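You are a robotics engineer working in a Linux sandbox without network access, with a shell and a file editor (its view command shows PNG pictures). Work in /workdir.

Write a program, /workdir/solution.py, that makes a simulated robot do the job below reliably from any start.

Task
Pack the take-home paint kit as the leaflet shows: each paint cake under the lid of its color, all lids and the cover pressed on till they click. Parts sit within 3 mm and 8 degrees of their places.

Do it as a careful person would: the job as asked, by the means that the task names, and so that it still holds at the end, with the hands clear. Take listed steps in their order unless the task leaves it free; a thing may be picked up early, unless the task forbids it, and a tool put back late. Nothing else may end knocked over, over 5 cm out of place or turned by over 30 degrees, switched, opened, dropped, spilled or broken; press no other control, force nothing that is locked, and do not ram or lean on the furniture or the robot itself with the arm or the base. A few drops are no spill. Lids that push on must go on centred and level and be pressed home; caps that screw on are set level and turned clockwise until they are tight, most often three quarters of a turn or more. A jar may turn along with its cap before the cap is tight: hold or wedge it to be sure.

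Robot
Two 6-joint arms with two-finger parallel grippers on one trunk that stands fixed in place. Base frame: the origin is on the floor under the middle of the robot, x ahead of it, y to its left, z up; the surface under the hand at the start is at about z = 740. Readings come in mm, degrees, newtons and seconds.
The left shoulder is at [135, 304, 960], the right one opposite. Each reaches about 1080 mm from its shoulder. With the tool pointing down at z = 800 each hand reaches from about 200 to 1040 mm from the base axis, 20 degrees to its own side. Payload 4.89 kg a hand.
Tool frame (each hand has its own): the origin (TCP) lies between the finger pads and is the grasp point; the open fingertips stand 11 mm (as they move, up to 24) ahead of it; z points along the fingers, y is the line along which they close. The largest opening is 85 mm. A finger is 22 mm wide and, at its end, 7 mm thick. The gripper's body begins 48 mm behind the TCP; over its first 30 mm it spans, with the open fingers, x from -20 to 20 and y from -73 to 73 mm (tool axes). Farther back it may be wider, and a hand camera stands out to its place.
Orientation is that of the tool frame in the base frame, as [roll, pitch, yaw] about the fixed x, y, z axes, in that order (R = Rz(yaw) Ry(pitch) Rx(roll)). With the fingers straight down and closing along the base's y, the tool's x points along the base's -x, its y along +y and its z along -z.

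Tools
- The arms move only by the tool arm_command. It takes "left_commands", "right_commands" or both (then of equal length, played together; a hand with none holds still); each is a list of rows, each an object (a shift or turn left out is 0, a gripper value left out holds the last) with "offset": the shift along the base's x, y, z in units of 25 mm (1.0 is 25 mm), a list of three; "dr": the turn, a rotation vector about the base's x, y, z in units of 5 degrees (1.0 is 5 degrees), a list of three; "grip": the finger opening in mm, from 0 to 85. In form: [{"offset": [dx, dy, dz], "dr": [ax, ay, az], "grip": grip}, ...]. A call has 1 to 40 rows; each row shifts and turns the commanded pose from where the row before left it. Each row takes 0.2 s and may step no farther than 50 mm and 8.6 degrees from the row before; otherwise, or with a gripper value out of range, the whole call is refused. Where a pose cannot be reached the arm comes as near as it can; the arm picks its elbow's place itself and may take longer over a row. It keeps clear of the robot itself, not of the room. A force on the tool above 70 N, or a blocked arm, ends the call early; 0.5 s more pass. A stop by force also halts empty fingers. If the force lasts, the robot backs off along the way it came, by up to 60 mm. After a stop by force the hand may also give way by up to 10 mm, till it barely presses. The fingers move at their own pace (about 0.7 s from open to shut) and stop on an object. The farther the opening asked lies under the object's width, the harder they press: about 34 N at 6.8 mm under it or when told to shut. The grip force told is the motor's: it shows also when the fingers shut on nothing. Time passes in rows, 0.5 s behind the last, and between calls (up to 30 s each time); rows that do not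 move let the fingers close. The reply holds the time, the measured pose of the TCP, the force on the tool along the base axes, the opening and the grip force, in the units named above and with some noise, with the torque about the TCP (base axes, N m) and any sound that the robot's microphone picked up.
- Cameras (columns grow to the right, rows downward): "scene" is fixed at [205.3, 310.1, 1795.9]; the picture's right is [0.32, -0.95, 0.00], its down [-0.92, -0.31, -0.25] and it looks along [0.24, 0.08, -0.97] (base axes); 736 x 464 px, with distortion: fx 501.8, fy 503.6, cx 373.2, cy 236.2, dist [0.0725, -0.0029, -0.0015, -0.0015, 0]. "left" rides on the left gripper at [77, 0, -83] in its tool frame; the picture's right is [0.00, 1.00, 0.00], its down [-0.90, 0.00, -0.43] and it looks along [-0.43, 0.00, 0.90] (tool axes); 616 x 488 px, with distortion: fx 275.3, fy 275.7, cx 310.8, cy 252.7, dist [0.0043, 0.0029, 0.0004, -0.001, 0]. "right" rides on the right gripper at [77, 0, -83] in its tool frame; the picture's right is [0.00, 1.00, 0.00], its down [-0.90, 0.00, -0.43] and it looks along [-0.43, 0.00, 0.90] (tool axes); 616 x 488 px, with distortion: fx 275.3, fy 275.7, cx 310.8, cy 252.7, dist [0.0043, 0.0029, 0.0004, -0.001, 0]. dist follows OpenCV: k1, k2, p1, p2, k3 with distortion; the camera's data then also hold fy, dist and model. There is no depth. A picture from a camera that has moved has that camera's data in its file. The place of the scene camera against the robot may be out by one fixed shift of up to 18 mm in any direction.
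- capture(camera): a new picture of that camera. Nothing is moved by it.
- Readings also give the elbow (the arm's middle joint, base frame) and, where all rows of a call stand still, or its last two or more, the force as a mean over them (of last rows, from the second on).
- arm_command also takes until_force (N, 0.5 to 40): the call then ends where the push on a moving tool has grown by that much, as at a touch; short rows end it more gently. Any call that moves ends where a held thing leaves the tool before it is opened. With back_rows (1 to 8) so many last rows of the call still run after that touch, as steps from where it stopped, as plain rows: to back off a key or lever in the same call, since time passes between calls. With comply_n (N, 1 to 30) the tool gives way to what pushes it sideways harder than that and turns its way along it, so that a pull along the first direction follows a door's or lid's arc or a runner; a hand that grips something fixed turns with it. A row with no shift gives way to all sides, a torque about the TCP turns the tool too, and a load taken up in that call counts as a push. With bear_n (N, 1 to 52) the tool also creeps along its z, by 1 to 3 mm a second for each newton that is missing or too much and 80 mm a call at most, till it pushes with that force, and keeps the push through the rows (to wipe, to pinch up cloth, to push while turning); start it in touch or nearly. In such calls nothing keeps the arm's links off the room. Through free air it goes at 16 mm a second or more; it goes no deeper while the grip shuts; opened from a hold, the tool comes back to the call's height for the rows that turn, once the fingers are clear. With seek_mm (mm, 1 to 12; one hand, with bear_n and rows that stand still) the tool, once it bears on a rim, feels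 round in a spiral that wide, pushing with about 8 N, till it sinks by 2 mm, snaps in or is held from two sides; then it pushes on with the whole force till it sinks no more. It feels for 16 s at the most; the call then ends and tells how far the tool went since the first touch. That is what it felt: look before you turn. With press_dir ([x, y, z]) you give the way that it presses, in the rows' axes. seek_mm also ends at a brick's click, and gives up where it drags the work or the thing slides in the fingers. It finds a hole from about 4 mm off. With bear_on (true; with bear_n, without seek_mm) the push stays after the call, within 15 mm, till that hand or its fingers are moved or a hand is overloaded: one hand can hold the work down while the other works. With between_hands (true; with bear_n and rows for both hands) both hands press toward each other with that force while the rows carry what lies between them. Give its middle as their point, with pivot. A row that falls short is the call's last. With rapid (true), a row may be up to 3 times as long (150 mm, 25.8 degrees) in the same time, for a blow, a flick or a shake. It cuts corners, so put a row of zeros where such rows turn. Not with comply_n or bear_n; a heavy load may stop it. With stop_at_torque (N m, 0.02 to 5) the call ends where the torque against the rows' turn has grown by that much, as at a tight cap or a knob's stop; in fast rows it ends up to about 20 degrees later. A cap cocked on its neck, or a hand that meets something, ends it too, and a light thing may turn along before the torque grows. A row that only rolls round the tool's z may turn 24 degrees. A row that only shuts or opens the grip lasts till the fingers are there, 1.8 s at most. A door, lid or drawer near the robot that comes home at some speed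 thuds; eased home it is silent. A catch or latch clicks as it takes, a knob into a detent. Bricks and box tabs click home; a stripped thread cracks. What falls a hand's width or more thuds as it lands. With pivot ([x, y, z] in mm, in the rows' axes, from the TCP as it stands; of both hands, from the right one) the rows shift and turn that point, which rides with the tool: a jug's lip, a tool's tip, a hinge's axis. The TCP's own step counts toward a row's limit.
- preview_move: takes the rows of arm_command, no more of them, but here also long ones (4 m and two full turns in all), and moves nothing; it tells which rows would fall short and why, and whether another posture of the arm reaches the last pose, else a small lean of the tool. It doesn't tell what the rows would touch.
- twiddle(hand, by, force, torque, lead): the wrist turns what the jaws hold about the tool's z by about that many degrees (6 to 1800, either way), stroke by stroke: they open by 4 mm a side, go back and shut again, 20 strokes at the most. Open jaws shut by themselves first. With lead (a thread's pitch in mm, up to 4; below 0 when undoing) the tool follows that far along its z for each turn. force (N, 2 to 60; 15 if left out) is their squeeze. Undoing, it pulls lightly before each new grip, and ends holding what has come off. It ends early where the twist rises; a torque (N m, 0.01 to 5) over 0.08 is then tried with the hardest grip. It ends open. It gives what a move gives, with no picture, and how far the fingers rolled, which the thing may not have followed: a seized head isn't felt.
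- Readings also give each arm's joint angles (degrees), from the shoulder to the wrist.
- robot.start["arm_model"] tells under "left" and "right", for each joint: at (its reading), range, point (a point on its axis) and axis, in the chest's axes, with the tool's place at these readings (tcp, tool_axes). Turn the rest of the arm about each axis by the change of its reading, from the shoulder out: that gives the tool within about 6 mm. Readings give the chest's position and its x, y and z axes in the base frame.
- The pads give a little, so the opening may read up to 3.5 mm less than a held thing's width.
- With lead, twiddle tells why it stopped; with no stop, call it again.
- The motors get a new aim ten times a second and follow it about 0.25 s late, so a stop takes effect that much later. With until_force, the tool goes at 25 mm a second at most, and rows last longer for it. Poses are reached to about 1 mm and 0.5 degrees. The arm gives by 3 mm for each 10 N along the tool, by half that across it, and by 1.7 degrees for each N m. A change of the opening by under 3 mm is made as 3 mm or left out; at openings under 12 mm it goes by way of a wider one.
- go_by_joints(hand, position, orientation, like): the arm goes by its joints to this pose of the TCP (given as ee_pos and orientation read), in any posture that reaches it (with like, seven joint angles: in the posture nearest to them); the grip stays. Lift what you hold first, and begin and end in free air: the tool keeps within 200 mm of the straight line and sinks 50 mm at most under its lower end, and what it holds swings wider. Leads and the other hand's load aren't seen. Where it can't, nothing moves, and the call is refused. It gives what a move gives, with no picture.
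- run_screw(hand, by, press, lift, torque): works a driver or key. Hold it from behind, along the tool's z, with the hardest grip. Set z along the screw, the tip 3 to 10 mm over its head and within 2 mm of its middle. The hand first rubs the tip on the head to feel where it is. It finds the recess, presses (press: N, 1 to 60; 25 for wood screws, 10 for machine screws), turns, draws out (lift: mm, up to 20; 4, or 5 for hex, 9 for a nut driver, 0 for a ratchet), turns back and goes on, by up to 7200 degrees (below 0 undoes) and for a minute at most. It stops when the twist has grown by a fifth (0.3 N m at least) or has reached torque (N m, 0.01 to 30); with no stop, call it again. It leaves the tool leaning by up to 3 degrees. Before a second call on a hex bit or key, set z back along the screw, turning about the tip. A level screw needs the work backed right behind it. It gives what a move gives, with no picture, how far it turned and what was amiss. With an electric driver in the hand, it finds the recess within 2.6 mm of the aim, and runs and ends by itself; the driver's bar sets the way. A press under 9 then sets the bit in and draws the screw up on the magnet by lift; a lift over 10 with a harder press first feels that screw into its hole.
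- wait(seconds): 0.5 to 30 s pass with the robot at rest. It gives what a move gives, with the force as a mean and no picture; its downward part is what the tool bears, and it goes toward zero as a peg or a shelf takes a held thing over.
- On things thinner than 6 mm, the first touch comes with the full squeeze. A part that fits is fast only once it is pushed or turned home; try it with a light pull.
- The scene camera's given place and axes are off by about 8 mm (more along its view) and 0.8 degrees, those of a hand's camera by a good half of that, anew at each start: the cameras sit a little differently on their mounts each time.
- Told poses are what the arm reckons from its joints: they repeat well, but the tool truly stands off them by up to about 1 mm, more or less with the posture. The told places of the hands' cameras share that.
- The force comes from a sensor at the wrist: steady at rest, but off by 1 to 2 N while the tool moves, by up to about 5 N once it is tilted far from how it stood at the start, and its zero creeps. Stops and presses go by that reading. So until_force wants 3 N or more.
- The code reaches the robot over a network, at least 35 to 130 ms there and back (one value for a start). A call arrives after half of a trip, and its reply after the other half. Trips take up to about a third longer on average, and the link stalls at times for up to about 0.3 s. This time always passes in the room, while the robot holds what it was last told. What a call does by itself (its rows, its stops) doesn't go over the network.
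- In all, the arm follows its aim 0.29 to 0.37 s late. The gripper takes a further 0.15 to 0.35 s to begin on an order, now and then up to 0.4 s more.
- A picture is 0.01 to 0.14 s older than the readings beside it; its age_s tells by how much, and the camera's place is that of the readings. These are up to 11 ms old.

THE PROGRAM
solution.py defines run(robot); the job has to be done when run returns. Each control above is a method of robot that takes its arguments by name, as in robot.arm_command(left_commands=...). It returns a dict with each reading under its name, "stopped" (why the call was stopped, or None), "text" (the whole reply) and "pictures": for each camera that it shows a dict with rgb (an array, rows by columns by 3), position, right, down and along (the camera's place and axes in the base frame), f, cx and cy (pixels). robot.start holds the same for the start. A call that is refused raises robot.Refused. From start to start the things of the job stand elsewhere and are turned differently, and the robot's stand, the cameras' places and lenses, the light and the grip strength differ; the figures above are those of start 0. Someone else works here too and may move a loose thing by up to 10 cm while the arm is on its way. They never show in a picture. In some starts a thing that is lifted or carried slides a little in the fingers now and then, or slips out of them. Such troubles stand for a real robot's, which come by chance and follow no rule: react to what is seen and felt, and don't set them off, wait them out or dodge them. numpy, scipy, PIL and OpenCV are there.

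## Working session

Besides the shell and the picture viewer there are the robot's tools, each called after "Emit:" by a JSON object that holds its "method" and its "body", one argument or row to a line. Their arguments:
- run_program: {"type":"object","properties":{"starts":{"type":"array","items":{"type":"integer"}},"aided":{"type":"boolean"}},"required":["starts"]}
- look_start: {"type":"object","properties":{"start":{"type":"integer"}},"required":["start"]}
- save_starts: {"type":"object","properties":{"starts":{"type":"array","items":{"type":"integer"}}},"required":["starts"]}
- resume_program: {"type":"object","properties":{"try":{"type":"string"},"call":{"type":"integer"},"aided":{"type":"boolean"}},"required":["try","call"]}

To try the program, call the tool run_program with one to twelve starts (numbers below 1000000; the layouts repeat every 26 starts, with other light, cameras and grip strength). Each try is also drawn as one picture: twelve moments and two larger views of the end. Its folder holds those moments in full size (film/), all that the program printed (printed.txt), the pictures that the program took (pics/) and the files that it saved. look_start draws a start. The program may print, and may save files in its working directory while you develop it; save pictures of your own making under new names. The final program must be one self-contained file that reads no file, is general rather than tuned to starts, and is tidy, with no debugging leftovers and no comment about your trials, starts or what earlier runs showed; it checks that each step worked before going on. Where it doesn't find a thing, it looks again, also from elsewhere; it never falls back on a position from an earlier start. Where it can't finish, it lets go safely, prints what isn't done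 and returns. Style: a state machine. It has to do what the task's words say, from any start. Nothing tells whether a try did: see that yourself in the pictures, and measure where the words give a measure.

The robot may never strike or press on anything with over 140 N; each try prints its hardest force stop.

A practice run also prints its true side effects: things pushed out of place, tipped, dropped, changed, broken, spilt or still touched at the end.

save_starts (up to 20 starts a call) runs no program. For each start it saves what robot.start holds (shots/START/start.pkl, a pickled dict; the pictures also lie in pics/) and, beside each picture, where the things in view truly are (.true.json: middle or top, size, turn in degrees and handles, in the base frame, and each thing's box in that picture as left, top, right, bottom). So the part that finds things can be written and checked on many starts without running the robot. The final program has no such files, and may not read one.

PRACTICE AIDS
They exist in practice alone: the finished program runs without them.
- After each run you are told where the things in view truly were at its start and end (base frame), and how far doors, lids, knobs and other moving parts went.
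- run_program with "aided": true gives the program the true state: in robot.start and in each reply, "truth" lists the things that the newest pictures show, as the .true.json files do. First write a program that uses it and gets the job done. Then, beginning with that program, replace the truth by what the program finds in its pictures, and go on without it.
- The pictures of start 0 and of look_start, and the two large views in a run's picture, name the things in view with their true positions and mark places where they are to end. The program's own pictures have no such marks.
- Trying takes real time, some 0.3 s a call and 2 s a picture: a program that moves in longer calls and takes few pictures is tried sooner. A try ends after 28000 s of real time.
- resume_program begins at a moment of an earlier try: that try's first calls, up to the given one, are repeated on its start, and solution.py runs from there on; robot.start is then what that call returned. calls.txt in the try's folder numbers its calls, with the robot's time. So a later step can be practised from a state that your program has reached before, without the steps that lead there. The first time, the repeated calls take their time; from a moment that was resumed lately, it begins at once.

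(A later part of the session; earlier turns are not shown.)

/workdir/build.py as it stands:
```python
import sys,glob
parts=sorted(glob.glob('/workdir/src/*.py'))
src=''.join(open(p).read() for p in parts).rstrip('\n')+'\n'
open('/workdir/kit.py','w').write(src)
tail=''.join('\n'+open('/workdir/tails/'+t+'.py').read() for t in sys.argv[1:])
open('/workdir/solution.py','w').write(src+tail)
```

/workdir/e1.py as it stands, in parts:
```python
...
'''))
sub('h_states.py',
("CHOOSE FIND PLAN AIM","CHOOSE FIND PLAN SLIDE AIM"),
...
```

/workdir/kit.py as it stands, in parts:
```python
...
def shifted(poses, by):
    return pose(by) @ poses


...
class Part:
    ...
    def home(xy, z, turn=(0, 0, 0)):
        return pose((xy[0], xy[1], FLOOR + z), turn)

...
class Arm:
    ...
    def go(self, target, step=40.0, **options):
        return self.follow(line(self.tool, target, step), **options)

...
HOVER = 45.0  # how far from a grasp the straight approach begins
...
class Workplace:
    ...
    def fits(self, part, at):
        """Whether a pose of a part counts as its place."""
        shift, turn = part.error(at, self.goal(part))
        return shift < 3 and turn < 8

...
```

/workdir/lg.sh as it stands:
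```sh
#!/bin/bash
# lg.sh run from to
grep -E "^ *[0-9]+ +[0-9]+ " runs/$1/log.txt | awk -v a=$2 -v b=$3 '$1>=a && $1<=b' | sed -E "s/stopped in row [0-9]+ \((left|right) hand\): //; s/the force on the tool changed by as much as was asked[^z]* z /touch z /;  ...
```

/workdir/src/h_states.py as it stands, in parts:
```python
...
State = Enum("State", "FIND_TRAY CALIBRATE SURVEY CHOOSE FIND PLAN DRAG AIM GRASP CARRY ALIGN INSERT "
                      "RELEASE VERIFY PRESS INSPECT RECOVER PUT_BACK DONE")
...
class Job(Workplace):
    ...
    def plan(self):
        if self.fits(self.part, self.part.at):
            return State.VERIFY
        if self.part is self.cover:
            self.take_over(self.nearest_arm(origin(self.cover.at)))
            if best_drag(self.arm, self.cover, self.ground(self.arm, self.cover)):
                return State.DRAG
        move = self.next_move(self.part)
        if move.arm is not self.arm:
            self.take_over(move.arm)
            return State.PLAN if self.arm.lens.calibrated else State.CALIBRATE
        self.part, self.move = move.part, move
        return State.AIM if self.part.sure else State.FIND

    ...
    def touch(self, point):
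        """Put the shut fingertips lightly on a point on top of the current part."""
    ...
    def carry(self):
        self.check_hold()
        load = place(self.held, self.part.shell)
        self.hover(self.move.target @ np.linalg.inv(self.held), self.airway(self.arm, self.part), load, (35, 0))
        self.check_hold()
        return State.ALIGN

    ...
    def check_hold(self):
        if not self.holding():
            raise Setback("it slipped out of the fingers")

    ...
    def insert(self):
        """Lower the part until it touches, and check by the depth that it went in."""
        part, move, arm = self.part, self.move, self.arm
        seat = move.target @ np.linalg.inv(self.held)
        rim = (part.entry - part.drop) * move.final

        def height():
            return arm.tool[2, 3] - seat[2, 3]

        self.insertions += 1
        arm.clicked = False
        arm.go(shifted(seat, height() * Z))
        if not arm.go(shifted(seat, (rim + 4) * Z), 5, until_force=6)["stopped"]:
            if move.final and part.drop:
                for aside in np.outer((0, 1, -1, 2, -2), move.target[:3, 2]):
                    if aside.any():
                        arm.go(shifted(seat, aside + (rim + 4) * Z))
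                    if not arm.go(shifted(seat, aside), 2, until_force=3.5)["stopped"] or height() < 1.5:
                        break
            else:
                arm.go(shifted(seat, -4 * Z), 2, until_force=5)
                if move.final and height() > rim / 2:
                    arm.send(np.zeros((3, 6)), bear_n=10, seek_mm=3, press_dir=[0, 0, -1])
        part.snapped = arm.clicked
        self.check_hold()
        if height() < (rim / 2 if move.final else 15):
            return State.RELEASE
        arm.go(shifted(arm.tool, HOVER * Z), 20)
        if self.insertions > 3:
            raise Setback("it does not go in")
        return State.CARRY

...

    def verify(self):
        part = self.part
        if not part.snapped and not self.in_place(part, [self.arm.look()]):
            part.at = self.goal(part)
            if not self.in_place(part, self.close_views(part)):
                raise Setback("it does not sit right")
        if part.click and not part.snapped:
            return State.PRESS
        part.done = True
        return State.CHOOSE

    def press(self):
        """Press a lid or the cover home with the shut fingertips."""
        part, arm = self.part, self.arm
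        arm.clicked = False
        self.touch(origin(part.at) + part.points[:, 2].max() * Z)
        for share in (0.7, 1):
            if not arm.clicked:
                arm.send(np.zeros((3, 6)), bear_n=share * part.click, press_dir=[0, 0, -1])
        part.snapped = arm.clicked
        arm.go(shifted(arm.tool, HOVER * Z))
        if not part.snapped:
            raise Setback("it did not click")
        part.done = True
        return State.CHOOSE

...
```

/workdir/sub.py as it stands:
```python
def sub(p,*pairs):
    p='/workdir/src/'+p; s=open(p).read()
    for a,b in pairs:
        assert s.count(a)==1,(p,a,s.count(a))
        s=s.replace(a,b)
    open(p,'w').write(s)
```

Emit:
{"method": "run_program", "body": {
  "starts": [15,16,17,19,20,21,22,23,24,5,7,9],
  "aided": true
}}

```text
start 15: the program ran to its end; ended at 675 s after 398 calls; force stops 0; side effects: none; picture: runs/020_start15/film.png
truly, at the start (base frame, mm): paint cake middle [297.0, 162.0, 756.0], turned 94.0 degrees; paint cake middle [395.0, 405.0, 766.0], turned -95.0 degrees; paint cake middle [622.0, 207.0, 766.0], turned -34.0 degrees; paint cake middle [592.0, 87.0, 756.0], turned 0.0 degrees; paint cake middle [487.0, 378.0, 766.0], turned -77.0 degrees; paint cake middle [357.0, 240.0, 766.0], turned -167.0 degrees; paint dauber middle [576.0, 390.0, 771.0], turned -133.0 degrees; flower stamp middle [555.0, 78.0, 754.0], turned 108.0 degrees; wooden house middle [370.0, 725.0, 772.0], turned -90.0 degrees; kit brush middle [355.0, 488.0, 760.0], turned 119.0 degrees; paste stick middle [390.0, 900.0, 762.0], turned -155.0 degrees; paint lid middle [400.0, 152.0, 757.0], turned -75.0 degrees; paint lid middle [517.0, 258.0, 757.0], turned 147.0 degrees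; paint lid middle [621.0, 487.0, 757.0], turned -82.0 degrees; paint lid middle [341.0, 334.0, 757.0], turned -146.0 degrees; paint lid middle [455.0, 293.0, 757.0], turned 66.0 degrees
truly, at the end (base frame, mm): paint cake middle [552.0, 630.0, 771.0], turned -123.0 degrees; paint cake middle [502.0, 630.0, 771.0], turned 11.0 degrees; paint cake middle [502.0, 582.0, 771.0], turned -46.0 degrees; paint cake middle [502.0, 532.0, 771.0], turned -126.0 degrees; paint dauber middle [551.0, 483.0, 776.0], turned -106.0 degrees; flower stamp middle [501.0, 484.0, 773.0], turned 90.0 degrees; wooden house middle [526.0, 446.0, 777.0], turned 180.0 degrees; kit brush middle [455.0, 588.0, 764.0], turned -90.0 degrees; paste stick middle [455.0, 477.0, 768.0], turned -90.0 degrees; paint lid middle [552.0, 630.0, 783.0], turned -6.0 degrees; paint lid middle [551.0, 581.0, 783.0], turned -159.0 degrees; paint lid middle [552.0, 531.0, 784.0], turned -151.0 degrees; paint lid middle [502.0, 630.0, 783.0], turned -17.0 degrees; paint lid middle [502.0, 582.0, 783.0], turned 110.0 degrees; paint lid middle [502.0, 532.0, 783.0], turned -19.0 degrees; case cover middle [505.0, 544.0, 791.0], turned -90.0 degrees
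The paint kit is packed.
t 675 real 917 67 side red cake; 130 side green cake; seek yellow lid; seek house

start 16: the program ran to its end; ended at 528 s after 304 calls; force stops 0; side effects: none; picture: runs/020_start16/film.png
truly, at the start (base frame, mm): paint cake middle [639.0, -130.0, 766.0], turned 13.0 degrees; paint cake middle [569.0, -18.0, 759.0], turned 173.0 degrees; paint cake middle [551.0, -361.0, 766.0], turned 53.0 degrees; paint cake middle [445.0, -166.0, 766.0], turned -46.0 degrees; paint cake middle [892.0, -115.0, 766.0], turned 46.0 degrees; paint cake middle [490.0, -67.0, 756.0], turned 49.0 degrees; paint dauber middle [694.0, -305.0, 771.0], turned -163.0 degrees; flower stamp middle [576.0, -302.0, 768.0], turned 47.0 degrees; wooden house middle [845.0, 180.0, 772.0], turned -135.0 degrees; kit brush middle [710.0, 82.0, 759.0], turned 143.0 degrees; paste stick middle [773.0, 156.0, 762.0], turned 178.0 degrees; paint lid middle [590.0, -83.0, 757.0], turned 46.0 degrees; paint lid middle [581.0, -230.0, 757.0], turned 138.0 degrees; paint lid middle [463.0, -296.0, 754.0], turned 51.0 degrees; paint lid middle [644.0, -262.0, 757.0], turned -7.0 degrees; paint lid middle [643.0, -27.0, 757.0], turned -51.0 degrees
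truly, at the end (base frame, mm): paint cake middle [909.0, -14.0, 771.0], turned 27.0 degrees; paint cake middle [874.0, -49.0, 771.0], turned 50.0 degrees; paint cake middle [839.0, -84.0, 771.0], turned 76.0 degrees; paint cake middle [873.0, 21.0, 771.0], turned -67.0 degrees; paint cake middle [839.0, -14.0, 771.0], turned 55.0 degrees; paint cake middle [805.0, -48.0, 771.0], turned -11.0 degrees; paint dauber middle [695.0, -305.0, 771.0], turned -163.0 degrees; flower stamp middle [577.0, -302.0, 768.0], turned 47.0 degrees; wooden house middle [845.0, 181.0, 772.0], turned -135.0 degrees; kit brush middle [710.0, 82.0, 759.0], turned 143.0 degrees; paste stick middle [773.0, 156.0, 762.0], turned 178.0 degrees; paint lid middle [591.0, -83.0, 757.0], turned 46.0 degrees; paint lid middle [582.0, -230.0, 757.0], turned 138.0 degrees; paint lid middle [463.0, -296.0, 753.0], turned 51.0 degrees; paint lid middle [644.0, -261.0, 757.0], turned -7.0 degrees; paint lid middle [643.0, -27.0, 757.0], turned -51.0 degrees
Stopped at the purple lid: it did not click. Not done: purple lid, blue lid, green lid, yellow lid, orange lid, red lid, house, stamp, dauber, stick, brush, cover.
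t 528 real 708 162 press purple lid: it did not click; 176 press purple lid: it did not click; 190 press purple lid: it did not click; 204 press purple lid: it did not click; 218 press purple lid: it did not click; 232 press purple lid: it did not click; 246 press purple lid: it did not click; 260 press purple lid: it did not click; 274 press purple lid: it did not click; 288 press purple lid: it did not click; 302 press purple lid: it did not click

start 17: the program ran to its end; ended at 735 s after 405 calls; force stops 0; side effects: none; picture: runs/020_start17/film.png
truly, at the start (base frame, mm): paint cake middle [752.0, -82.0, 766.0], turned 161.0 degrees; paint cake middle [642.0, 20.0, 766.0], turned -98.0 degrees; paint cake middle [683.0, -133.0, 766.0], turned -4.0 degrees; paint cake middle [527.0, 33.0, 756.0], turned 47.0 degrees; paint cake middle [644.0, -301.0, 766.0], turned 2.0 degrees; paint cake middle [546.0, -89.0, 766.0], turned 13.0 degrees; paint dauber middle [827.0, -121.0, 771.0], turned 47.0 degrees; flower stamp middle [791.0, -244.0, 754.0], turned 96.0 degrees; wooden house middle [880.0, 286.0, 772.0], turned -135.0 degrees; kit brush middle [760.0, 152.0, 765.0], turned -135.0 degrees; paste stick middle [996.0, 434.0, 762.0], turned 154.0 degrees; paint lid middle [615.0, -61.0, 757.0], turned 130.0 degrees; paint lid middle [654.0, 111.0, 757.0], turned -115.0 degrees; paint lid middle [441.0, -91.0, 755.0], turned 50.0 degrees; paint lid middle [711.0, -260.0, 757.0], turned 40.0 degrees; paint lid middle [700.0, 173.0, 754.0], turned 86.0 degrees
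truly, at the end (base frame, mm): paint cake middle [944.0, 90.0, 771.0], turned -168.0 degrees; paint cake middle [909.0, 56.0, 771.0], turned -74.0 degrees; paint cake middle [874.0, 21.0, 771.0], turned 20.0 degrees; paint cake middle [908.0, 126.0, 771.0], turned 101.0 degrees; paint cake middle [873.0, 91.0, 771.0], turned 42.0 degrees; paint cake middle [839.0, 56.0, 771.0], turned 29.0 degrees; paint dauber middle [840.0, -13.0, 776.0], turned 53.0 degrees; flower stamp middle [803.0, 22.0, 773.0], turned 45.0 degrees; wooden house middle [795.0, -22.0, 777.0], turned 135.0 degrees; kit brush middle [844.0, 129.0, 764.0], turned -135.0 degrees; paste stick middle [765.0, 50.0, 767.0], turned -135.0 degrees; paint lid middle [944.0, 90.0, 783.0], turned 168.0 degrees; paint lid middle [909.0, 56.0, 783.0], turned -97.0 degrees; paint lid middle [874.0, 21.0, 783.0], turned -173.0 degrees; paint lid middle [908.0, 126.0, 783.0], turned 72.0 degrees; paint lid middle [873.0, 91.0, 783.0], turned 29.0 degrees
The paint kit is packed.
t 735 real 916 284 side stamp; seek stamp; seek cover

start 19: the program ran to its end; ended at 743 s after 429 calls; force stops 0; side effects: none; picture: runs/020_start19/film.png
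truly, at the start (base frame, mm): paint cake middle [585.0, -187.0, 766.0], turned 22.0 degrees; paint cake middle [915.0, 36.0, 766.0], turned -70.0 degrees; paint cake middle [536.0, 33.0, 766.0], turned -148.0 degrees; paint cake middle [665.0, 144.0, 766.0], turned 47.0 degrees; paint cake middle [692.0, 218.0, 766.0], turned -94.0 degrees; paint cake middle [501.0, -169.0, 756.0], turned -41.0 degrees; paint dauber middle [715.0, -155.0, 771.0], turned 78.0 degrees; flower stamp middle [535.0, -73.0, 768.0], turned 140.0 degrees; wooden house middle [880.0, 357.0, 772.0], turned -135.0 degrees; kit brush middle [760.0, 223.0, 765.0], turned -135.0 degrees; paste stick middle [1006.0, 486.0, 762.0], turned -73.0 degrees; paint lid middle [593.0, -56.0, 757.0], turned -106.0 degrees; paint lid middle [600.0, 93.0, 757.0], turned -114.0 degrees; paint lid middle [668.0, 46.0, 757.0], turned 42.0 degrees; paint lid middle [655.0, -202.0, 757.0], turned -159.0 degrees; paint lid middle [429.0, -31.0, 752.0], turned 175.0 degrees
truly, at the end (base frame, mm): paint cake middle [943.0, 161.0, 771.0], turned 62.0 degrees; paint cake middle [909.0, 126.0, 771.0], turned -56.0 degrees; paint cake middle [874.0, 92.0, 771.0], turned -128.0 degrees; paint cake middle [908.0, 197.0, 771.0], turned 64.0 degrees; paint cake middle [874.0, 162.0, 771.0], turned -90.0 degrees; paint cake middle [839.0, 127.0, 771.0], turned 91.0 degrees; paint dauber middle [715.0, -155.0, 771.0], turned 78.0 degrees; flower stamp middle [535.0, -73.0, 768.0], turned 140.0 degrees; wooden house middle [880.0, 357.0, 772.0], turned -135.0 degrees; kit brush middle [760.0, 223.0, 765.0], turned -135.0 degrees; paste stick middle [1006.0, 485.0, 762.0], turned -73.0 degrees; paint lid middle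 [593.0, -56.0, 757.0], turned -106.0 degrees; paint lid middle [909.0, 126.0, 784.0], turned -102.0 degrees; paint lid middle [874.0, 92.0, 783.0], turned 51.0 degrees; paint lid middle [908.0, 197.0, 783.0], turned 150.0 degrees; paint lid middle [874.0, 162.0, 783.0], turned -155.0 degrees
Stopped at the orange lid: it did not click. Not done: orange lid, red lid, house, stamp, dauber, stick, brush, cover.
t 743 real 910 254 press orange lid: it did not click; 268 press orange lid: it did not click; 282 press orange lid: it did not click; 296 press orange lid: it did not click; 310 press orange lid: it did not click; 324 press orange lid: it did not click; 344 press orange lid: it did not click; 364 press orange lid: it did not click; 383 find orange lid: it is no longer where it was; 413 press orange lid: it did not click; 427 press orange lid: it did not click

start 20: the program ran to its end; ended at 702 s after 404 calls; force stops 0; side effects: none; picture: runs/020_start20/film.png
truly, at the start (base frame, mm): paint cake middle [850.0, -24.0, 766.0], turned -52.0 degrees; paint cake middle [657.0, 229.0, 756.0], turned -138.0 degrees; paint cake middle [399.0, -105.0, 760.0], turned -76.0 degrees; paint cake middle [626.0, -142.0, 766.0], turned 145.0 degrees; paint cake middle [654.0, 117.0, 766.0], turned 27.0 degrees; paint cake middle [504.0, -50.0, 766.0], turned 30.0 degrees; paint dauber middle [728.0, -119.0, 771.0], turned 1.0 degrees; flower stamp middle [706.0, -20.0, 768.0], turned 92.0 degrees; wooden house middle [845.0, 322.0, 772.0], turned -135.0 degrees; kit brush middle [756.0, 217.0, 765.0], turned -134.0 degrees; paste stick middle [943.0, 453.0, 762.0], turned -86.0 degrees; paint lid middle [685.0, -165.0, 757.0], turned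 -22.0 degrees; paint lid middle [663.0, -65.0, 757.0], turned 67.0 degrees; paint lid middle [610.0, -235.0, 757.0], turned -136.0 degrees; paint lid middle [472.0, -3.0, 757.0], turned 49.0 degrees; paint lid middle [518.0, -215.0, 752.0], turned -11.0 degrees
truly, at the end (base frame, mm): paint cake middle [906.0, 126.0, 771.0], turned -17.0 degrees; paint cake middle [871.0, 91.0, 771.0], turned 11.0 degrees; paint cake middle [836.0, 57.0, 771.0], turned 23.0 degrees; paint cake middle [870.0, 161.0, 771.0], turned -176.0 degrees; paint cake middle [836.0, 126.0, 771.0], turned 38.0 degrees; paint cake middle [801.0, 92.0, 771.0], turned 52.0 degrees; paint dauber middle [802.0, 22.0, 776.0], turned 54.0 degrees; flower stamp middle [767.0, 58.0, 773.0], turned 135.0 degrees; wooden house middle [757.0, 14.0, 777.0], turned 135.0 degrees; kit brush middle [806.0, 164.0, 764.0], turned -135.0 degrees; paste stick middle [728.0, 86.0, 767.0], turned -135.0 degrees; paint lid middle [906.0, 126.0, 783.0], turned -11.0 degrees; paint lid middle [871.0, 91.0, 783.0], turned 84.0 degrees; paint lid middle [836.0, 57.0, 783.0], turned -88.0 degrees; paint lid middle [870.0, 161.0, 783.0], turned 104.0 degrees; paint lid middle [836.0, 126.0, 783.0], turned 129.0 degrees
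The paint kit is packed.
t 702 real 914 seek green cake; seek dauber; 347 side brush

start 21: the program ran to its end; ended at 695 s after 397 calls; force stops 0; side effects: none; picture: runs/020_start21/film.png
truly, at the start (base frame, mm): paint cake middle [354.0, 427.0, 766.0], turned 76.0 degrees; paint cake middle [295.0, 520.0, 756.0], turned 86.0 degrees; paint cake middle [611.0, 372.0, 766.0], turned 168.0 degrees; paint cake middle [502.0, 137.0, 766.0], turned 84.0 degrees; paint cake middle [380.0, 155.0, 766.0], turned 65.0 degrees; paint cake middle [586.0, 108.0, 760.0], turned 83.0 degrees; paint dauber middle [537.0, 287.0, 771.0], turned -11.0 degrees; flower stamp middle [638.0, 274.0, 768.0], turned 102.0 degrees; wooden house middle [370.0, 725.0, 772.0], turned -90.0 degrees; kit brush middle [316.0, 614.0, 757.0], turned 179.0 degrees; paste stick middle [365.0, 658.0, 762.0], turned 179.0 degrees; paint lid middle [336.0, 275.0, 757.0], turned 49.0 degrees; paint lid middle [585.0, 226.0, 757.0], turned -169.0 degrees; paint lid middle [322.0, 190.0, 753.0], turned -130.0 degrees; paint lid middle [453.0, 300.0, 757.0], turned -76.0 degrees; paint lid middle [436.0, 359.0, 757.0], turned 169.0 degrees
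truly, at the end (base frame, mm): paint cake middle [553.0, 582.0, 771.0], turned 62.0 degrees; paint cake middle [553.0, 532.0, 771.0], turned -175.0 degrees; paint cake middle [503.0, 631.0, 771.0], turned 146.0 degrees; paint cake middle [504.0, 581.0, 771.0], turned 133.0 degrees; paint dauber middle [553.0, 484.0, 776.0], turned 31.0 degrees; flower stamp middle [503.0, 483.0, 773.0], turned 180.0 degrees; wooden house middle [528.0, 446.0, 777.0], turned -180.0 degrees; kit brush middle [456.0, 587.0, 764.0], turned -90.0 degrees; paste stick middle [457.0, 476.0, 767.0], turned -90.0 degrees; paint lid middle [553.0, 631.0, 783.0], turned 94.0 degrees; paint lid middle [553.0, 582.0, 783.0], turned -114.0 degrees; paint lid middle [553.0, 532.0, 783.0], turned 0.0 degrees; paint lid middle [503.0, 631.0, 783.0], turned -23.0 degrees; paint lid middle [504.0, 581.0, 783.0], turned -79.0 degrees; paint lid middle [503.0, 532.0, 783.0], turned 80.0 degrees; case cover middle [506.0, 544.0, 791.0], turned 90.0 degrees
The paint kit is packed.
t 695 real 885 54 side orange cake; 72 side orange cake; seek stamp

start 22: the program ran to its end; ended at 744 s after 412 calls; force stops 0; side effects: none; picture: runs/020_start22/film.png
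truly, at the start (base frame, mm): paint cake middle [715.0, 258.0, 766.0], turned -43.0 degrees; paint cake middle [596.0, 165.0, 766.0], turned -38.0 degrees; paint cake middle [546.0, -99.0, 766.0], turned -10.0 degrees; paint cake middle [448.0, -102.0, 756.0], turned -48.0 degrees; paint cake middle [626.0, -153.0, 766.0], turned 138.0 degrees; paint cake middle [474.0, 71.0, 766.0], turned -56.0 degrees; paint dauber middle [439.0, -13.0, 771.0], turned 130.0 degrees; flower stamp middle [525.0, -181.0, 754.0], turned 91.0 degrees; wooden house middle [845.0, 392.0, 772.0], turned -135.0 degrees; kit brush middle [610.0, 323.0, 747.0], turned 50.0 degrees; paste stick middle [948.0, 547.0, 762.0], turned -121.0 degrees; paint lid middle [614.0, -64.0, 757.0], turned 137.0 degrees; paint lid middle [616.0, 23.0, 757.0], turned -127.0 degrees; paint lid middle [672.0, -25.0, 757.0], turned 41.0 degrees; paint lid middle [553.0, 86.0, 757.0], turned -135.0 degrees; paint lid middle [568.0, -25.0, 757.0], turned -165.0 degrees
truly, at the end (base frame, mm): paint cake middle [908.0, 199.0, 771.0], turned -41.0 degrees; paint cake middle [873.0, 164.0, 771.0], turned -32.0 degrees; paint cake middle [839.0, 129.0, 771.0], turned 12.0 degrees; paint cake middle [872.0, 234.0, 771.0], turned -152.0 degrees; paint cake middle [838.0, 199.0, 771.0], turned 168.0 degrees; paint cake middle [803.0, 164.0, 771.0], turned -50.0 degrees; paint dauber middle [803.0, 94.0, 776.0], turned 173.0 degrees; flower stamp middle [768.0, 130.0, 773.0], turned 134.0 degrees; wooden house middle [760.0, 86.0, 777.0], turned 135.0 degrees; kit brush middle [809.0, 236.0, 764.0], turned -135.0 degrees; paste stick middle [730.0, 159.0, 768.0], turned -135.0 degrees; paint lid middle [908.0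, 199.0, 783.0], turned 162.0 degrees; paint lid middle [873.0, 164.0, 783.0], turned -98.0 degrees; paint lid middle [839.0, 129.0, 783.0], turned -20.0 degrees; paint lid middle [872.0, 234.0, 783.0], turned -92.0 degrees; paint lid middle [838.0, 199.0, 783.0], turned -135.0 degrees
The paint kit is packed.
t 744 real 979 182 carry green lid: the arm was stopped: stopped in row 5 (left hand): the held thing left; seek green lid; seek house

start 23: the program ran to its end; ended at 756 s after 433 calls; force stops 0; side effects: none; picture: runs/020_start23/film.png
truly, at the start (base frame, mm): paint cake middle [528.0, -41.0, 766.0], turned -32.0 degrees; paint cake middle [764.0, 312.0, 766.0], turned -68.0 degrees; paint cake middle [521.0, 118.0, 766.0], turned 42.0 degrees; paint cake middle [384.0, -122.0, 756.0], turned 135.0 degrees; paint cake middle [490.0, -2.0, 766.0], turned 176.0 degrees; paint cake middle [564.0, 163.0, 766.0], turned 71.0 degrees; paint dauber middle [454.0, -161.0, 764.0], turned -140.0 degrees; flower stamp middle [677.0, 11.0, 768.0], turned 38.0 degrees; wooden house middle [810.0, 357.0, 772.0], turned -135.0 degrees; kit brush middle [623.0, 206.0, 759.0], turned -44.0 degrees; paste stick middle [956.0, 194.0, 762.0], turned 34.0 degrees; paint lid middle [534.0, -138.0, 757.0], turned 68.0 degrees; paint lid middle [361.0, -26.0, 753.0], turned -81.0 degrees; paint lid middle [602.0, 67.0, 757.0], turned -19.0 degrees; paint lid middle [441.0, -48.0, 757.0], turned 147.0 degrees; paint lid middle [574.0, -83.0, 757.0], turned -69.0 degrees
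truly, at the end (base frame, mm): paint cake middle [872.0, 161.0, 771.0], turned 7.0 degrees; paint cake middle [835.0, 126.0, 771.0], turned -56.0 degrees; paint cake middle [802.0, 92.0, 771.0], turned 61.0 degrees; paint cake middle [802.0, 162.0, 771.0], turned -146.0 degrees; paint cake middle [767.0, 128.0, 771.0], turned 76.0 degrees; paint dauber middle [767.0, 58.0, 776.0], turned -4.0 degrees; flower stamp middle [732.0, 93.0, 773.0], turned 135.0 degrees; wooden house middle [723.0, 49.0, 777.0], turned 135.0 degrees; kit brush middle [772.0, 200.0, 765.0], turned -135.0 degrees; paste stick middle [693.0, 121.0, 767.0], turned -135.0 degrees; paint lid middle [872.0, 161.0, 783.0], turned 107.0 degrees; paint lid middle [835.0, 126.0, 783.0], turned 31.0 degrees; paint lid middle [802.0, 92.0, 783.0], turned -86.0 degrees; paint lid middle [836.0, 196.0, 783.0], turned -162.0 degrees; paint lid middle [802.0, 162.0, 783.0], turned -24.0 degrees; paint lid middle [767.0, 128.0, 783.0], turned 13.0 degrees
The paint kit is packed.
t 756 real 999 55 aim yellow cake: it is not where it was; 145 side green cake; seek orange lid; seek house

start 24: the program ran to its end; ended at 761 s after 423 calls; force stops 0; side effects: none; picture: runs/020_start24/film.png
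truly, at the start (base frame, mm): paint cake middle [295.0, 223.0, 756.0], turned -84.0 degrees; paint cake middle [518.0, 369.0, 766.0], turned 6.0 degrees; paint cake middle [617.0, 425.0, 766.0], turned 105.0 degrees; paint cake middle [393.0, 155.0, 766.0], turned -25.0 degrees; paint cake middle [332.0, 590.0, 766.0], turned -30.0 degrees; paint cake middle [479.0, 266.0, 766.0], turned -27.0 degrees; paint dauber middle [289.0, 303.0, 756.0], turned 89.0 degrees; flower stamp middle [555.0, 273.0, 768.0], turned 19.0 degrees; wooden house middle [370.0, 725.0, 772.0], turned -90.0 degrees; kit brush middle [380.0, 545.0, 765.0], turned -90.0 degrees; paste stick middle [351.0, 887.0, 762.0], turned -68.0 degrees; paint lid middle [594.0, 213.0, 757.0], turned -87.0 degrees; paint lid middle [389.0, 305.0, 757.0], turned -45.0 degrees; paint lid middle [414.0, 219.0, 757.0], turned -66.0 degrees; paint lid middle [320.0, 419.0, 753.0], turned -166.0 degrees; paint lid middle [536.0, 197.0, 757.0], turned 111.0 degrees
truly, at the end (base frame, mm): paint cake middle [553.0, 582.0, 771.0], turned 39.0 degrees; paint cake middle [552.0, 533.0, 771.0], turned 129.0 degrees; paint cake middle [502.0, 630.0, 771.0], turned 47.0 degrees; paint dauber middle [553.0, 484.0, 776.0], turned 79.0 degrees; flower stamp middle [503.0, 484.0, 773.0], turned 90.0 degrees; wooden house middle [528.0, 446.0, 777.0], turned -179.0 degrees; kit brush middle [456.0, 588.0, 765.0], turned -90.0 degrees; paste stick middle [456.0, 476.0, 768.0], turned -90.0 degrees; paint lid middle [553.0, 631.0, 783.0], turned -30.0 degrees; paint lid middle [553.0, 582.0, 783.0], turned 4.0 degrees; paint lid middle [552.0, 533.0, 783.0], turned -96.0 degrees; paint lid middle [502.0, 630.0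, 783.0], turned 83.0 degrees; paint lid middle [503.0, 582.0, 783.0], turned -176.0 degrees; paint lid middle [503.0, 533.0, 783.0], turned 91.0 degrees; case cover middle [506.0, 545.0, 791.0], turned -90.0 degrees; kit case middle [506.0, 545.0, 761.0], turned -90.0 degrees
The paint kit is packed.
t 761 real 979 67 side red cake; seek green lid; seek yellow lid; seek house; 323 side dauber; seek dauber

start 5: the program ran to its end; ended at 840 s after 445 calls; force stops 0; side effects: none; picture: runs/020_start5/film.png
truly, at the start (base frame, mm): paint cake middle [682.0, -153.0, 766.0], turned -93.0 degrees; paint cake middle [594.0, 38.0, 766.0], turned -105.0 degrees; paint cake middle [571.0, -240.0, 766.0], turned -135.0 degrees; paint cake middle [511.0, -170.0, 766.0], turned 159.0 degrees; paint cake middle [511.0, -258.0, 766.0], turned 5.0 degrees; paint cake middle [475.0, -356.0, 756.0], turned 140.0 degrees; paint dauber middle [444.0, -291.0, 764.0], turned 114.0 degrees; flower stamp middle [605.0, -173.0, 768.0], turned -50.0 degrees; wooden house middle [810.0, 216.0, 772.0], turned -135.0 degrees; kit brush middle [725.0, 156.0, 759.0], turned 26.0 degrees; paste stick middle [940.0, 62.0, 762.0], turned -8.0 degrees; paint lid middle [460.0, -213.0, 757.0], turned 127.0 degrees; paint lid middle [492.0, -98.0, 757.0], turned 70.0 degrees; paint lid middle [402.0, -120.0, 752.0], turned 87.0 degrees; paint lid middle [631.0, 91.0, 757.0], turned 79.0 degrees; paint lid middle [593.0, -302.0, 757.0], turned -21.0 degrees
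truly, at the end (base frame, mm): paint cake middle [872.0, 20.0, 771.0], turned -95.0 degrees; paint cake middle [837.0, -15.0, 771.0], turned -116.0 degrees; paint cake middle [803.0, -49.0, 771.0], turned -119.0 degrees; paint cake middle [836.0, 56.0, 771.0], turned 166.0 degrees; paint cake middle [802.0, 21.0, 771.0], turned -10.0 degrees; paint cake middle [767.0, -14.0, 771.0], turned -130.0 degrees; paint dauber middle [768.0, -84.0, 776.0], turned -100.0 degrees; flower stamp middle [733.0, -49.0, 773.0], turned 45.0 degrees; wooden house middle [724.0, -93.0, 777.0], turned 135.0 degrees; kit brush middle [773.0, 58.0, 765.0], turned -135.0 degrees; paste stick middle [694.0, -21.0, 768.0], turned -135.0 degrees; paint lid middle [872.0, 20.0, 783.0], turned 118.0 degrees; paint lid middle [837.0, -15.0, 783.0], turned 66.0 degrees; paint lid middle [803.0, -49.0, 783.0], turned -135.0 degrees; paint lid middle [836.0, 56.0, 783.0], turned 138.0 degrees; paint lid middle [802.0, 21.0, 783.0], turned 2.0 degrees
The paint kit is packed.
t 840 real 1101 seek green cake; seek house; 307 aim dauber: it is not where it was; 326 carry dauber: the arm was stopped: stopped in row 4 (left hand): the held thing left

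start 7: the program ran to its end; ended at 573 s after 331 calls; force stops 0; side effects: none; picture: runs/020_start7/film.png
truly, at the start (base frame, mm): paint cake middle [580.0, -231.0, 766.0], turned -37.0 degrees; paint cake middle [619.0, -266.0, 766.0], turned -60.0 degrees; paint cake middle [707.0, -318.0, 756.0], turned 45.0 degrees; paint cake middle [515.0, 0.0, 759.0], turned 9.0 degrees; paint cake middle [648.0, 47.0, 766.0], turned 48.0 degrees; paint cake middle [527.0, -260.0, 766.0], turned -22.0 degrees; paint dauber middle [588.0, -13.0, 771.0], turned 113.0 degrees; flower stamp middle [721.0, -110.0, 768.0], turned 109.0 degrees; wooden house middle [845.0, 251.0, 772.0], turned -135.0 degrees; kit brush middle [725.0, 117.0, 765.0], turned -135.0 degrees; paste stick middle [1005.0, 93.0, 762.0], turned -45.0 degrees; paint lid middle [496.0, -144.0, 757.0], turned -81.0 degrees; paint lid middle [416.0, -114.0, 754.0], turned -88.0 degrees; paint lid middle [781.0, 217.0, 757.0], turned 158.0 degrees; paint lid middle [678.0, 149.0, 754.0], turned 13.0 degrees; paint lid middle [598.0, -175.0, 757.0], turned -52.0 degrees
truly, at the end (base frame, mm): paint cake middle [908.0, 57.0, 771.0], turned -11.0 degrees; paint cake middle [874.0, 22.0, 771.0], turned -42.0 degrees; paint cake middle [839.0, -12.0, 771.0], turned 27.0 degrees; paint cake middle [873.0, 93.0, 771.0], turned -127.0 degrees; paint cake middle [839.0, 57.0, 771.0], turned 29.0 degrees; paint cake middle [804.0, 23.0, 771.0], turned -20.0 degrees; paint dauber middle [589.0, -13.0, 771.0], turned 113.0 degrees; flower stamp middle [721.0, -110.0, 768.0], turned 109.0 degrees; wooden house middle [845.0, 251.0, 772.0], turned -135.0 degrees; kit brush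 middle [725.0, 117.0, 765.0], turned -135.0 degrees; paste stick middle [1005.0, 93.0, 763.0], turned -45.0 degrees; paint lid middle [496.0, -143.0, 757.0], turned -81.0 degrees; paint lid middle [416.0, -113.0, 754.0], turned -87.0 degrees; paint lid middle [782.0, 217.0, 757.0], turned 158.0 degrees; paint lid middle [678.0, 149.0, 754.0], turned 13.0 degrees; paint lid middle [839.0, 58.0, 784.0], turned -42.0 degrees
Stopped at the blue lid: it did not click. Not done: blue lid, green lid, yellow lid, orange lid, red lid, house, stamp, dauber, stick, brush, cover.
t 573 real 795 seek green cake; 188 press blue lid: it did not click; 203 press blue lid: it did not click; 217 press blue lid: it did not click; 231 press blue lid: it did not click; 245 press blue lid: it did not click; 259 press blue lid: it did not click; 273 press blue lid: it did not click; 287 press blue lid: it did not click; 301 press blue lid: it did not click; 315 press blue lid: it did not click; 329 press blue lid: it did not click

start 9: the program ran to its end; ended at 687 s after 407 calls; force stops 0; side effects: none; picture: runs/020_start9/film.png
truly, at the start (base frame, mm): paint cake middle [687.0, 172.0, 759.0], turned -82.0 degrees; paint cake middle [449.0, -43.0, 756.0], turned 39.0 degrees; paint cake middle [542.0, -144.0, 766.0], turned 121.0 degrees; paint cake middle [549.0, 56.0, 756.0], turned 49.0 degrees; paint cake middle [726.0, -29.0, 766.0], turned 129.0 degrees; paint cake middle [592.0, -193.0, 766.0], turned -158.0 degrees; paint dauber middle [772.0, -160.0, 771.0], turned -17.0 degrees; flower stamp middle [806.0, -100.0, 768.0], turned -127.0 degrees; wooden house middle [880.0, 286.0, 772.0], turned -135.0 degrees; kit brush middle [760.0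, 152.0, 765.0], turned -135.0 degrees; paste stick middle [916.0, 377.0, 762.0], turned 64.0 degrees; paint lid middle [694.0, -209.0, 757.0], turned 154.0 degrees; paint lid middle [614.0, -41.0, 757.0], turned 133.0 degrees; paint lid middle [848.0, 221.0, 757.0], turned -136.0 degrees; paint lid middle [747.0, 216.0, 755.0], turned 6.0 degrees; paint lid middle [678.0, -142.0, 757.0], turned -122.0 degrees
truly, at the end (base frame, mm): paint cake middle [944.0, 91.0, 771.0], turned 147.0 degrees; paint cake middle [909.0, 56.0, 771.0], turned 124.0 degrees; paint cake middle [875.0, 21.0, 771.0], turned 151.0 degrees; paint cake middle [908.0, 127.0, 771.0], turned -101.0 degrees; paint cake middle [874.0, 91.0, 771.0], turned 147.0 degrees; paint cake middle [839.0, 56.0, 771.0], turned -127.0 degrees; paint dauber middle [772.0, -160.0, 771.0], turned -17.0 degrees; flower stamp middle [806.0, -101.0, 768.0], turned -127.0 degrees; wooden house middle [881.0, 286.0, 772.0], turned -135.0 degrees; kit brush middle [760.0, 152.0, 765.0], turned -135.0 degrees; paste stick middle [916.0, 377.0, 762.0], turned 64.0 degrees; paint lid middle [695.0, -209.0, 757.0], turned 154.0 degrees; paint lid middle [910.0, 56.0, 784.0], turned 162.0 degrees; paint lid middle [875.0, 21.0, 783.0], turned -74.0 degrees; paint lid middle [908.0, 127.0, 783.0], turned -117.0 degrees; paint lid middle [874.0, 91.0, 783.0], turned -68.0 degrees
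Stopped at the orange lid: it did not click. Not done: orange lid, red lid, house, stamp, dauber, stick, brush, cover.
t 687 real 925 seek green lid; 265 press orange lid: it did not click; 279 press orange lid: it did not click; 293 press orange lid: it did not click; 307 press orange lid: it did not click; 321 press orange lid: it did not click; 335 press orange lid: it did not click; 349 press orange lid: it did not click; 363 press orange lid: it did not click; 377 press orange lid: it did not click; 391 press orange lid: it did not click; 405 press orange lid: it did not click
```

```bash
cd /workdir && ./lg.sh 020_start16 140 178; echo; ./lg.sh 020_start19 234 258; echo; ./lg.sh 020_start7 168 192;  echo; ./lg.sh 020_start9 245 268
```

```text
 140 252 {uf: 5} touch z 799.7 F [-0.8, -0.3, -1.3] 
 140 255 insert green cake -> RELEASE rest [-0.8 -0.3 -0.1 0.1 -0.1 -0.]
 143 258 fit green cake 0.68* 0.69 0.71 [-0.5 -0.3 -0.6 0.9 -0.2 -0.1]
 143 258 verify green cake -> CHOOSE at [872.4 21.7 771.9] tilt 0 TRUE d=[0.4 0.7 0.9] tilt 0
 143 258 plan purple lid -> AIM r 5.4 w37 tilt 0/0 inc 0 open 17/9 el 106/56
 145 261 aim 0.76 [0.1 -0.1 -0. -0. 0. -0.2]
 145 261 aim purple lid -> GRASP at [659.7 -360.6 756.9] tilt 0 TRUE d=[15.7 -98.6 -0.1] tilt 0
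 148 267 grasp purple lid -> CARRY opening 36.7
 150 270 fit purple lid 0.76* 0.77 0.77 [-0.1 0.8 0. -0.1 0. -0.1]
 150 270 tray 197 [0.5 0.4 0.2 -0. 0. 0.1]
 153 273 {uf: 5} touch z 804.8 F [-0.2, 0.1, 0.9] 
 153 276 insert purple lid -> RELEASE rest [0.2 0. 0.6 0. -0.1 0.1]
 154 276 {} None snap z 804.8 F [-0.2, -0.2, 0.1] 
 156 278 fit purple lid 0.77* 0.78 0.79 [0.5 0. 0.1 0.1 -0.3 -0.]
 156 278 verify purple lid -> PRESS at [803.1 -47.8 783.8] tilt 0 TRUE d=[160.1 -20.8 26.8] tilt 0
 159 281 {uf: 4} touch z 813.6 F [-0.2, -0.8, 0.5] 
 160 284 {'bear_n': 21.0} None z 813.1 F [-4.4, -2.6, 19.0] 
 161 285 {'bear_n': 30} None z 812.9 F [-6.0, -1.7, 30.3] 
 162 287 !! press purple lid Setback('it did not click')
 163 289 recover purple lid -> FIND 
 169 299 locate purple lid 0.56 [805.1 -50.2 785.5] tilt 80
 169 299 find purple lid -> PLAN at [804. -47.8 784.8] tilt 1 TRUE d=[161. -20.8 27.8] tilt 0
 170 299 fit purple lid 0.74* 0.74 0.76 [0. -0. -0.1 -0.2 0.4 -0.]
 170 299 verify purple lid -> PRESS at [804. -47.8 784.8] tilt 1 TRUE d=[161. -20.8 27.8] tilt 0
 173 303 {uf: 4} touch z 814.8 F [0.2, -0.7, 1.3] 
 174 305 {'bear_n': 21.0} None z 814.0 F [-3.7, -1.6, 18.4] 
 175 306 {'bear_n': 30} None z 813.8 F [-7.6, -2.7, 29.9] 
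 176 309 !! press purple lid Setback('it did not click')
 177 310 recover purple lid -> FIND 

 234 417 {'bear_n': 21.0} None snap z 811.4 F [-4.6, 1.7, 18.7] 
 235 419 press yellow lid -> CHOOSE 
 235 419 plan orange lid -> AIM l 6.6 w37 tilt 22/22 inc 0 open 17/9 el 116/60
 237 422 aim 0.80 [1.4 -0.9 0. -0. -0. -0.5]
 237 422 aim orange lid -> GRASP at [600.1 93.8 755.8] tilt 0 TRUE d=[0.1 0.8 -1.2] tilt 0
 240 427 grasp orange lid -> CARRY opening 36.5
 242 430 fit orange lid 0.80* 0.82 0.82 [0.7 0.6 0.4 0. 0.4 -0.]
 242 430 tray 77 [1.1 -0.6 0.5 -0. -0. 0.1]
 245 433 {uf: 5} touch z 804.7 F [-1.4, -0.1, 1.2] 
 245 436 insert orange lid -> RELEASE rest [0.7 0.4 -0.1 -0.3 0.2 0.4]
 246 436 {} None snap z 804.7 F [-1.5, 0.2, -0.4] 
 248 438 fit orange lid 0.64* 0.64 0.67 [0.5 0. 0.4 -0.6 -0.2 -0.]
 248 438 verify orange lid -> PRESS at [908.5 127.2 783.] tilt 0 TRUE d=[-0.5 0.2 -1.] tilt 0
 251 441 {uf: 4} touch z 815.1 F [-0.8, 0.7, 1.3] 
 252 443 {'bear_n': 21.0} None z 814.5 F [-2.5, 0.5, 19.1] 
 253 445 {'bear_n': 30} None z 814.4 F [-4.6, 1.3, 28.6] 
 254 447 !! press orange lid Setback('it did not click')
 255 449 recover orange lid -> FIND 

 168 306 {'bear_n': 21.0} None snap z 812.5 F [-3.1, -1.4, 16.9] 
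 169 309 press purple lid -> CHOOSE 
 169 309 plan blue lid -> AIM r 6.6 w37 tilt 22/22 inc 0 open 17/9 el 122/56
 171 311 aim 0.80 [0.7 0.1 0. 0. -0. -0.5]
 171 311 aim blue lid -> GRASP at [598.5 -175.5 756.6] tilt 0 TRUE d=[0.5 -0.5 -0.4] tilt 0
 174 317 grasp blue lid -> CARRY opening 36.8
 176 320 fit blue lid 0.79* 0.79 0.79 [0.1 0.1 0. 0.1 -0.1 -0.]
 176 320 tray 84 [0.8 1.6 -0.1 -0.1 -0. 0.]
 179 324 {uf: 5} touch z 805.6 F [-0.1, 0.0, 1.8] 
 179 326 insert blue lid -> RELEASE rest [0.3 0.5 0.8 0.4 -0.1 -0.1]
 180 326 {} None snap z 805.6 F [-0.4, 0.0, 0.6] 
 182 329 fit blue lid 0.68* 0.70 0.72 [0.9 0.2 0.5 1.1 -0.3 -0.]
 182 329 verify blue lid -> PRESS at [837.9 57.8 783.2] tilt 0 TRUE d=[-0.1 -1.2 -0.8] tilt 0
 185 332 {uf: 4} touch z 815.2 F [-0.7, -0.1, 2.1] 
 186 334 {'bear_n': 21.0} None z 814.3 F [-2.9, -0.2, 18.4] 
 187 336 {'bear_n': 30} None z 814.1 F [-6.3, -3.6, 29.2] 
 188 338 !! press blue lid Setback('it did not click')
 189 340 recover blue lid -> FIND 

 245 430 {'bear_n': 21.0} None snap z 812.8 F [-5.1, 1.4, 17.1] 
 246 432 press yellow lid -> CHOOSE 
 246 432 plan orange lid -> AIM l 6.6 w37 tilt 22/22 inc 0 open 17/9 el 100/52
 248 435 aim 0.77 [0.5 -0.2 0. -0. -0. -0.1]
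 248 435 aim orange lid -> GRASP at [613.5 -40.7 756.4] tilt 0 TRUE d=[-0.5 0.3 -0.6] tilt 0
 251 441 grasp orange lid -> CARRY opening 36.1
 253 443 fit orange lid 0.79* 0.81 0.82 [0. 0.3 0.1 0. 0.2 -0.1]
 253 443 tray 65 [0.5 0. 0.2 0. -0. 0.]
 256 446 {uf: 5} touch z 805.3 F [-1.0, -1.0, 1.9] 
 256 449 insert orange lid -> RELEASE rest [0.7 0.3 0.1 -0.3 0.2 0.1]
 257 449 {} None snap z 805.2 F [-0.6, -1.1, 0.5] 
 259 451 fit orange lid 0.68* 0.67 0.70 [0.6 0.1 0.5 -0.2 -0.3 0.1]
 259 451 ends orange lid [-0.2] 
 259 451 verify orange lid -> PRESS at [907.9 56.8 783.4] tilt 0 TRUE d=[-1.1 -0.2 -0.6] tilt 0
 262 454 {uf: 4} touch z 814.7 F [-0.4, -0.5, 1.9] 
 263 456 {'bear_n': 21.0} None z 813.7 F [-4.0, 1.0, 18.0] 
 264 457 {'bear_n': 30} None z 813.5 F [-7.1, 2.2, 28.8] 
 265 460 !! press orange lid Setback('it did not click')
 266 461 recover orange lid -> FIND 
```

```bash
cd /workdir && python - <<'EOF'
from sub import sub
sub('h_states.py',("""        if self.fits(self.part, self.part.at):
            return State.VERIFY
""","""        if self.fits(self.part, self.part.at) and (self.part.snapped or not self.part.click):
            return State.VERIFY
"""),
("""        self.insertions += 1
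        arm.clicked = False
""","""        self.insertions += 1
        part.snapped = arm.clicked = False
"""),
("""        part.snapped = arm.clicked
        self.check_hold()
""","""        self.check_hold()
"""),
("""    def verify(self):
        part = self.part
        if not part.snapped and""","""    def snapped(self):
        \"\"\"Whether the current part has been heard to click home.\"\"\"
        self.part.snapped |= self.arm.clicked
        self.arm.clicked = False
        return self.part.snapped

    def verify(self):
        part = self.part
        if not self.snapped() and"""),
("if part.click and not part.snapped:","if part.click and not self.snapped():"),
("""        arm.clicked = False
        self.touch(""","""        self.touch("""),
("""            if not arm.clicked:
                arm.send""","""            if not self.snapped():
                arm.send"""),
("""        part.snapped = arm.clicked
        arm.go(shifted(arm.tool, HOVER * Z))
        if not part.snapped:""","""        arm.go(shifted(arm.tool, HOVER * Z))
        if not self.snapped():"""))
EOF
python build.py log; for r in runs/019_start* runs/020_start*; do grep -c "snap" $r/log.txt; done | tr '\n' ' '; grep -h "snap" runs/019*/log.txt runs/020*/log.txt | sed -E 's/^ *[0-9]+ +[0-9]+ +//; s/ z .*//' | cut -c1-60 | sort | uniq -c; grep -h "heard\|thud\|click\|crack" runs/019*/log.txt runs/020*/log.txt | grep -v "did not click" | sed -E 's/^ *[0-9]+ +[0-9]+ +//' | cut -c1-200 | head
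```

```text
7 7 7 7 7 7 7 6 7 1 7 5 7 7 7 7 7 7 2 5      96 {'bear_n': 21.0} None snap
      6 {'bear_n': 30} None snap
     15 {'bear_n': 35.0} None snap
      1 {'until_force': 4} stopped in row 7 (left hand): the force o
      1 {'until_force': 4} stopped in row 7 (right hand): the force 
      5 {} None snap
{} stopped in row 10 (right hand): the held thing left the tool; the commanded pose is now the measured one thud z 889.7 F [1.1, 1.9, -1.9] 
```

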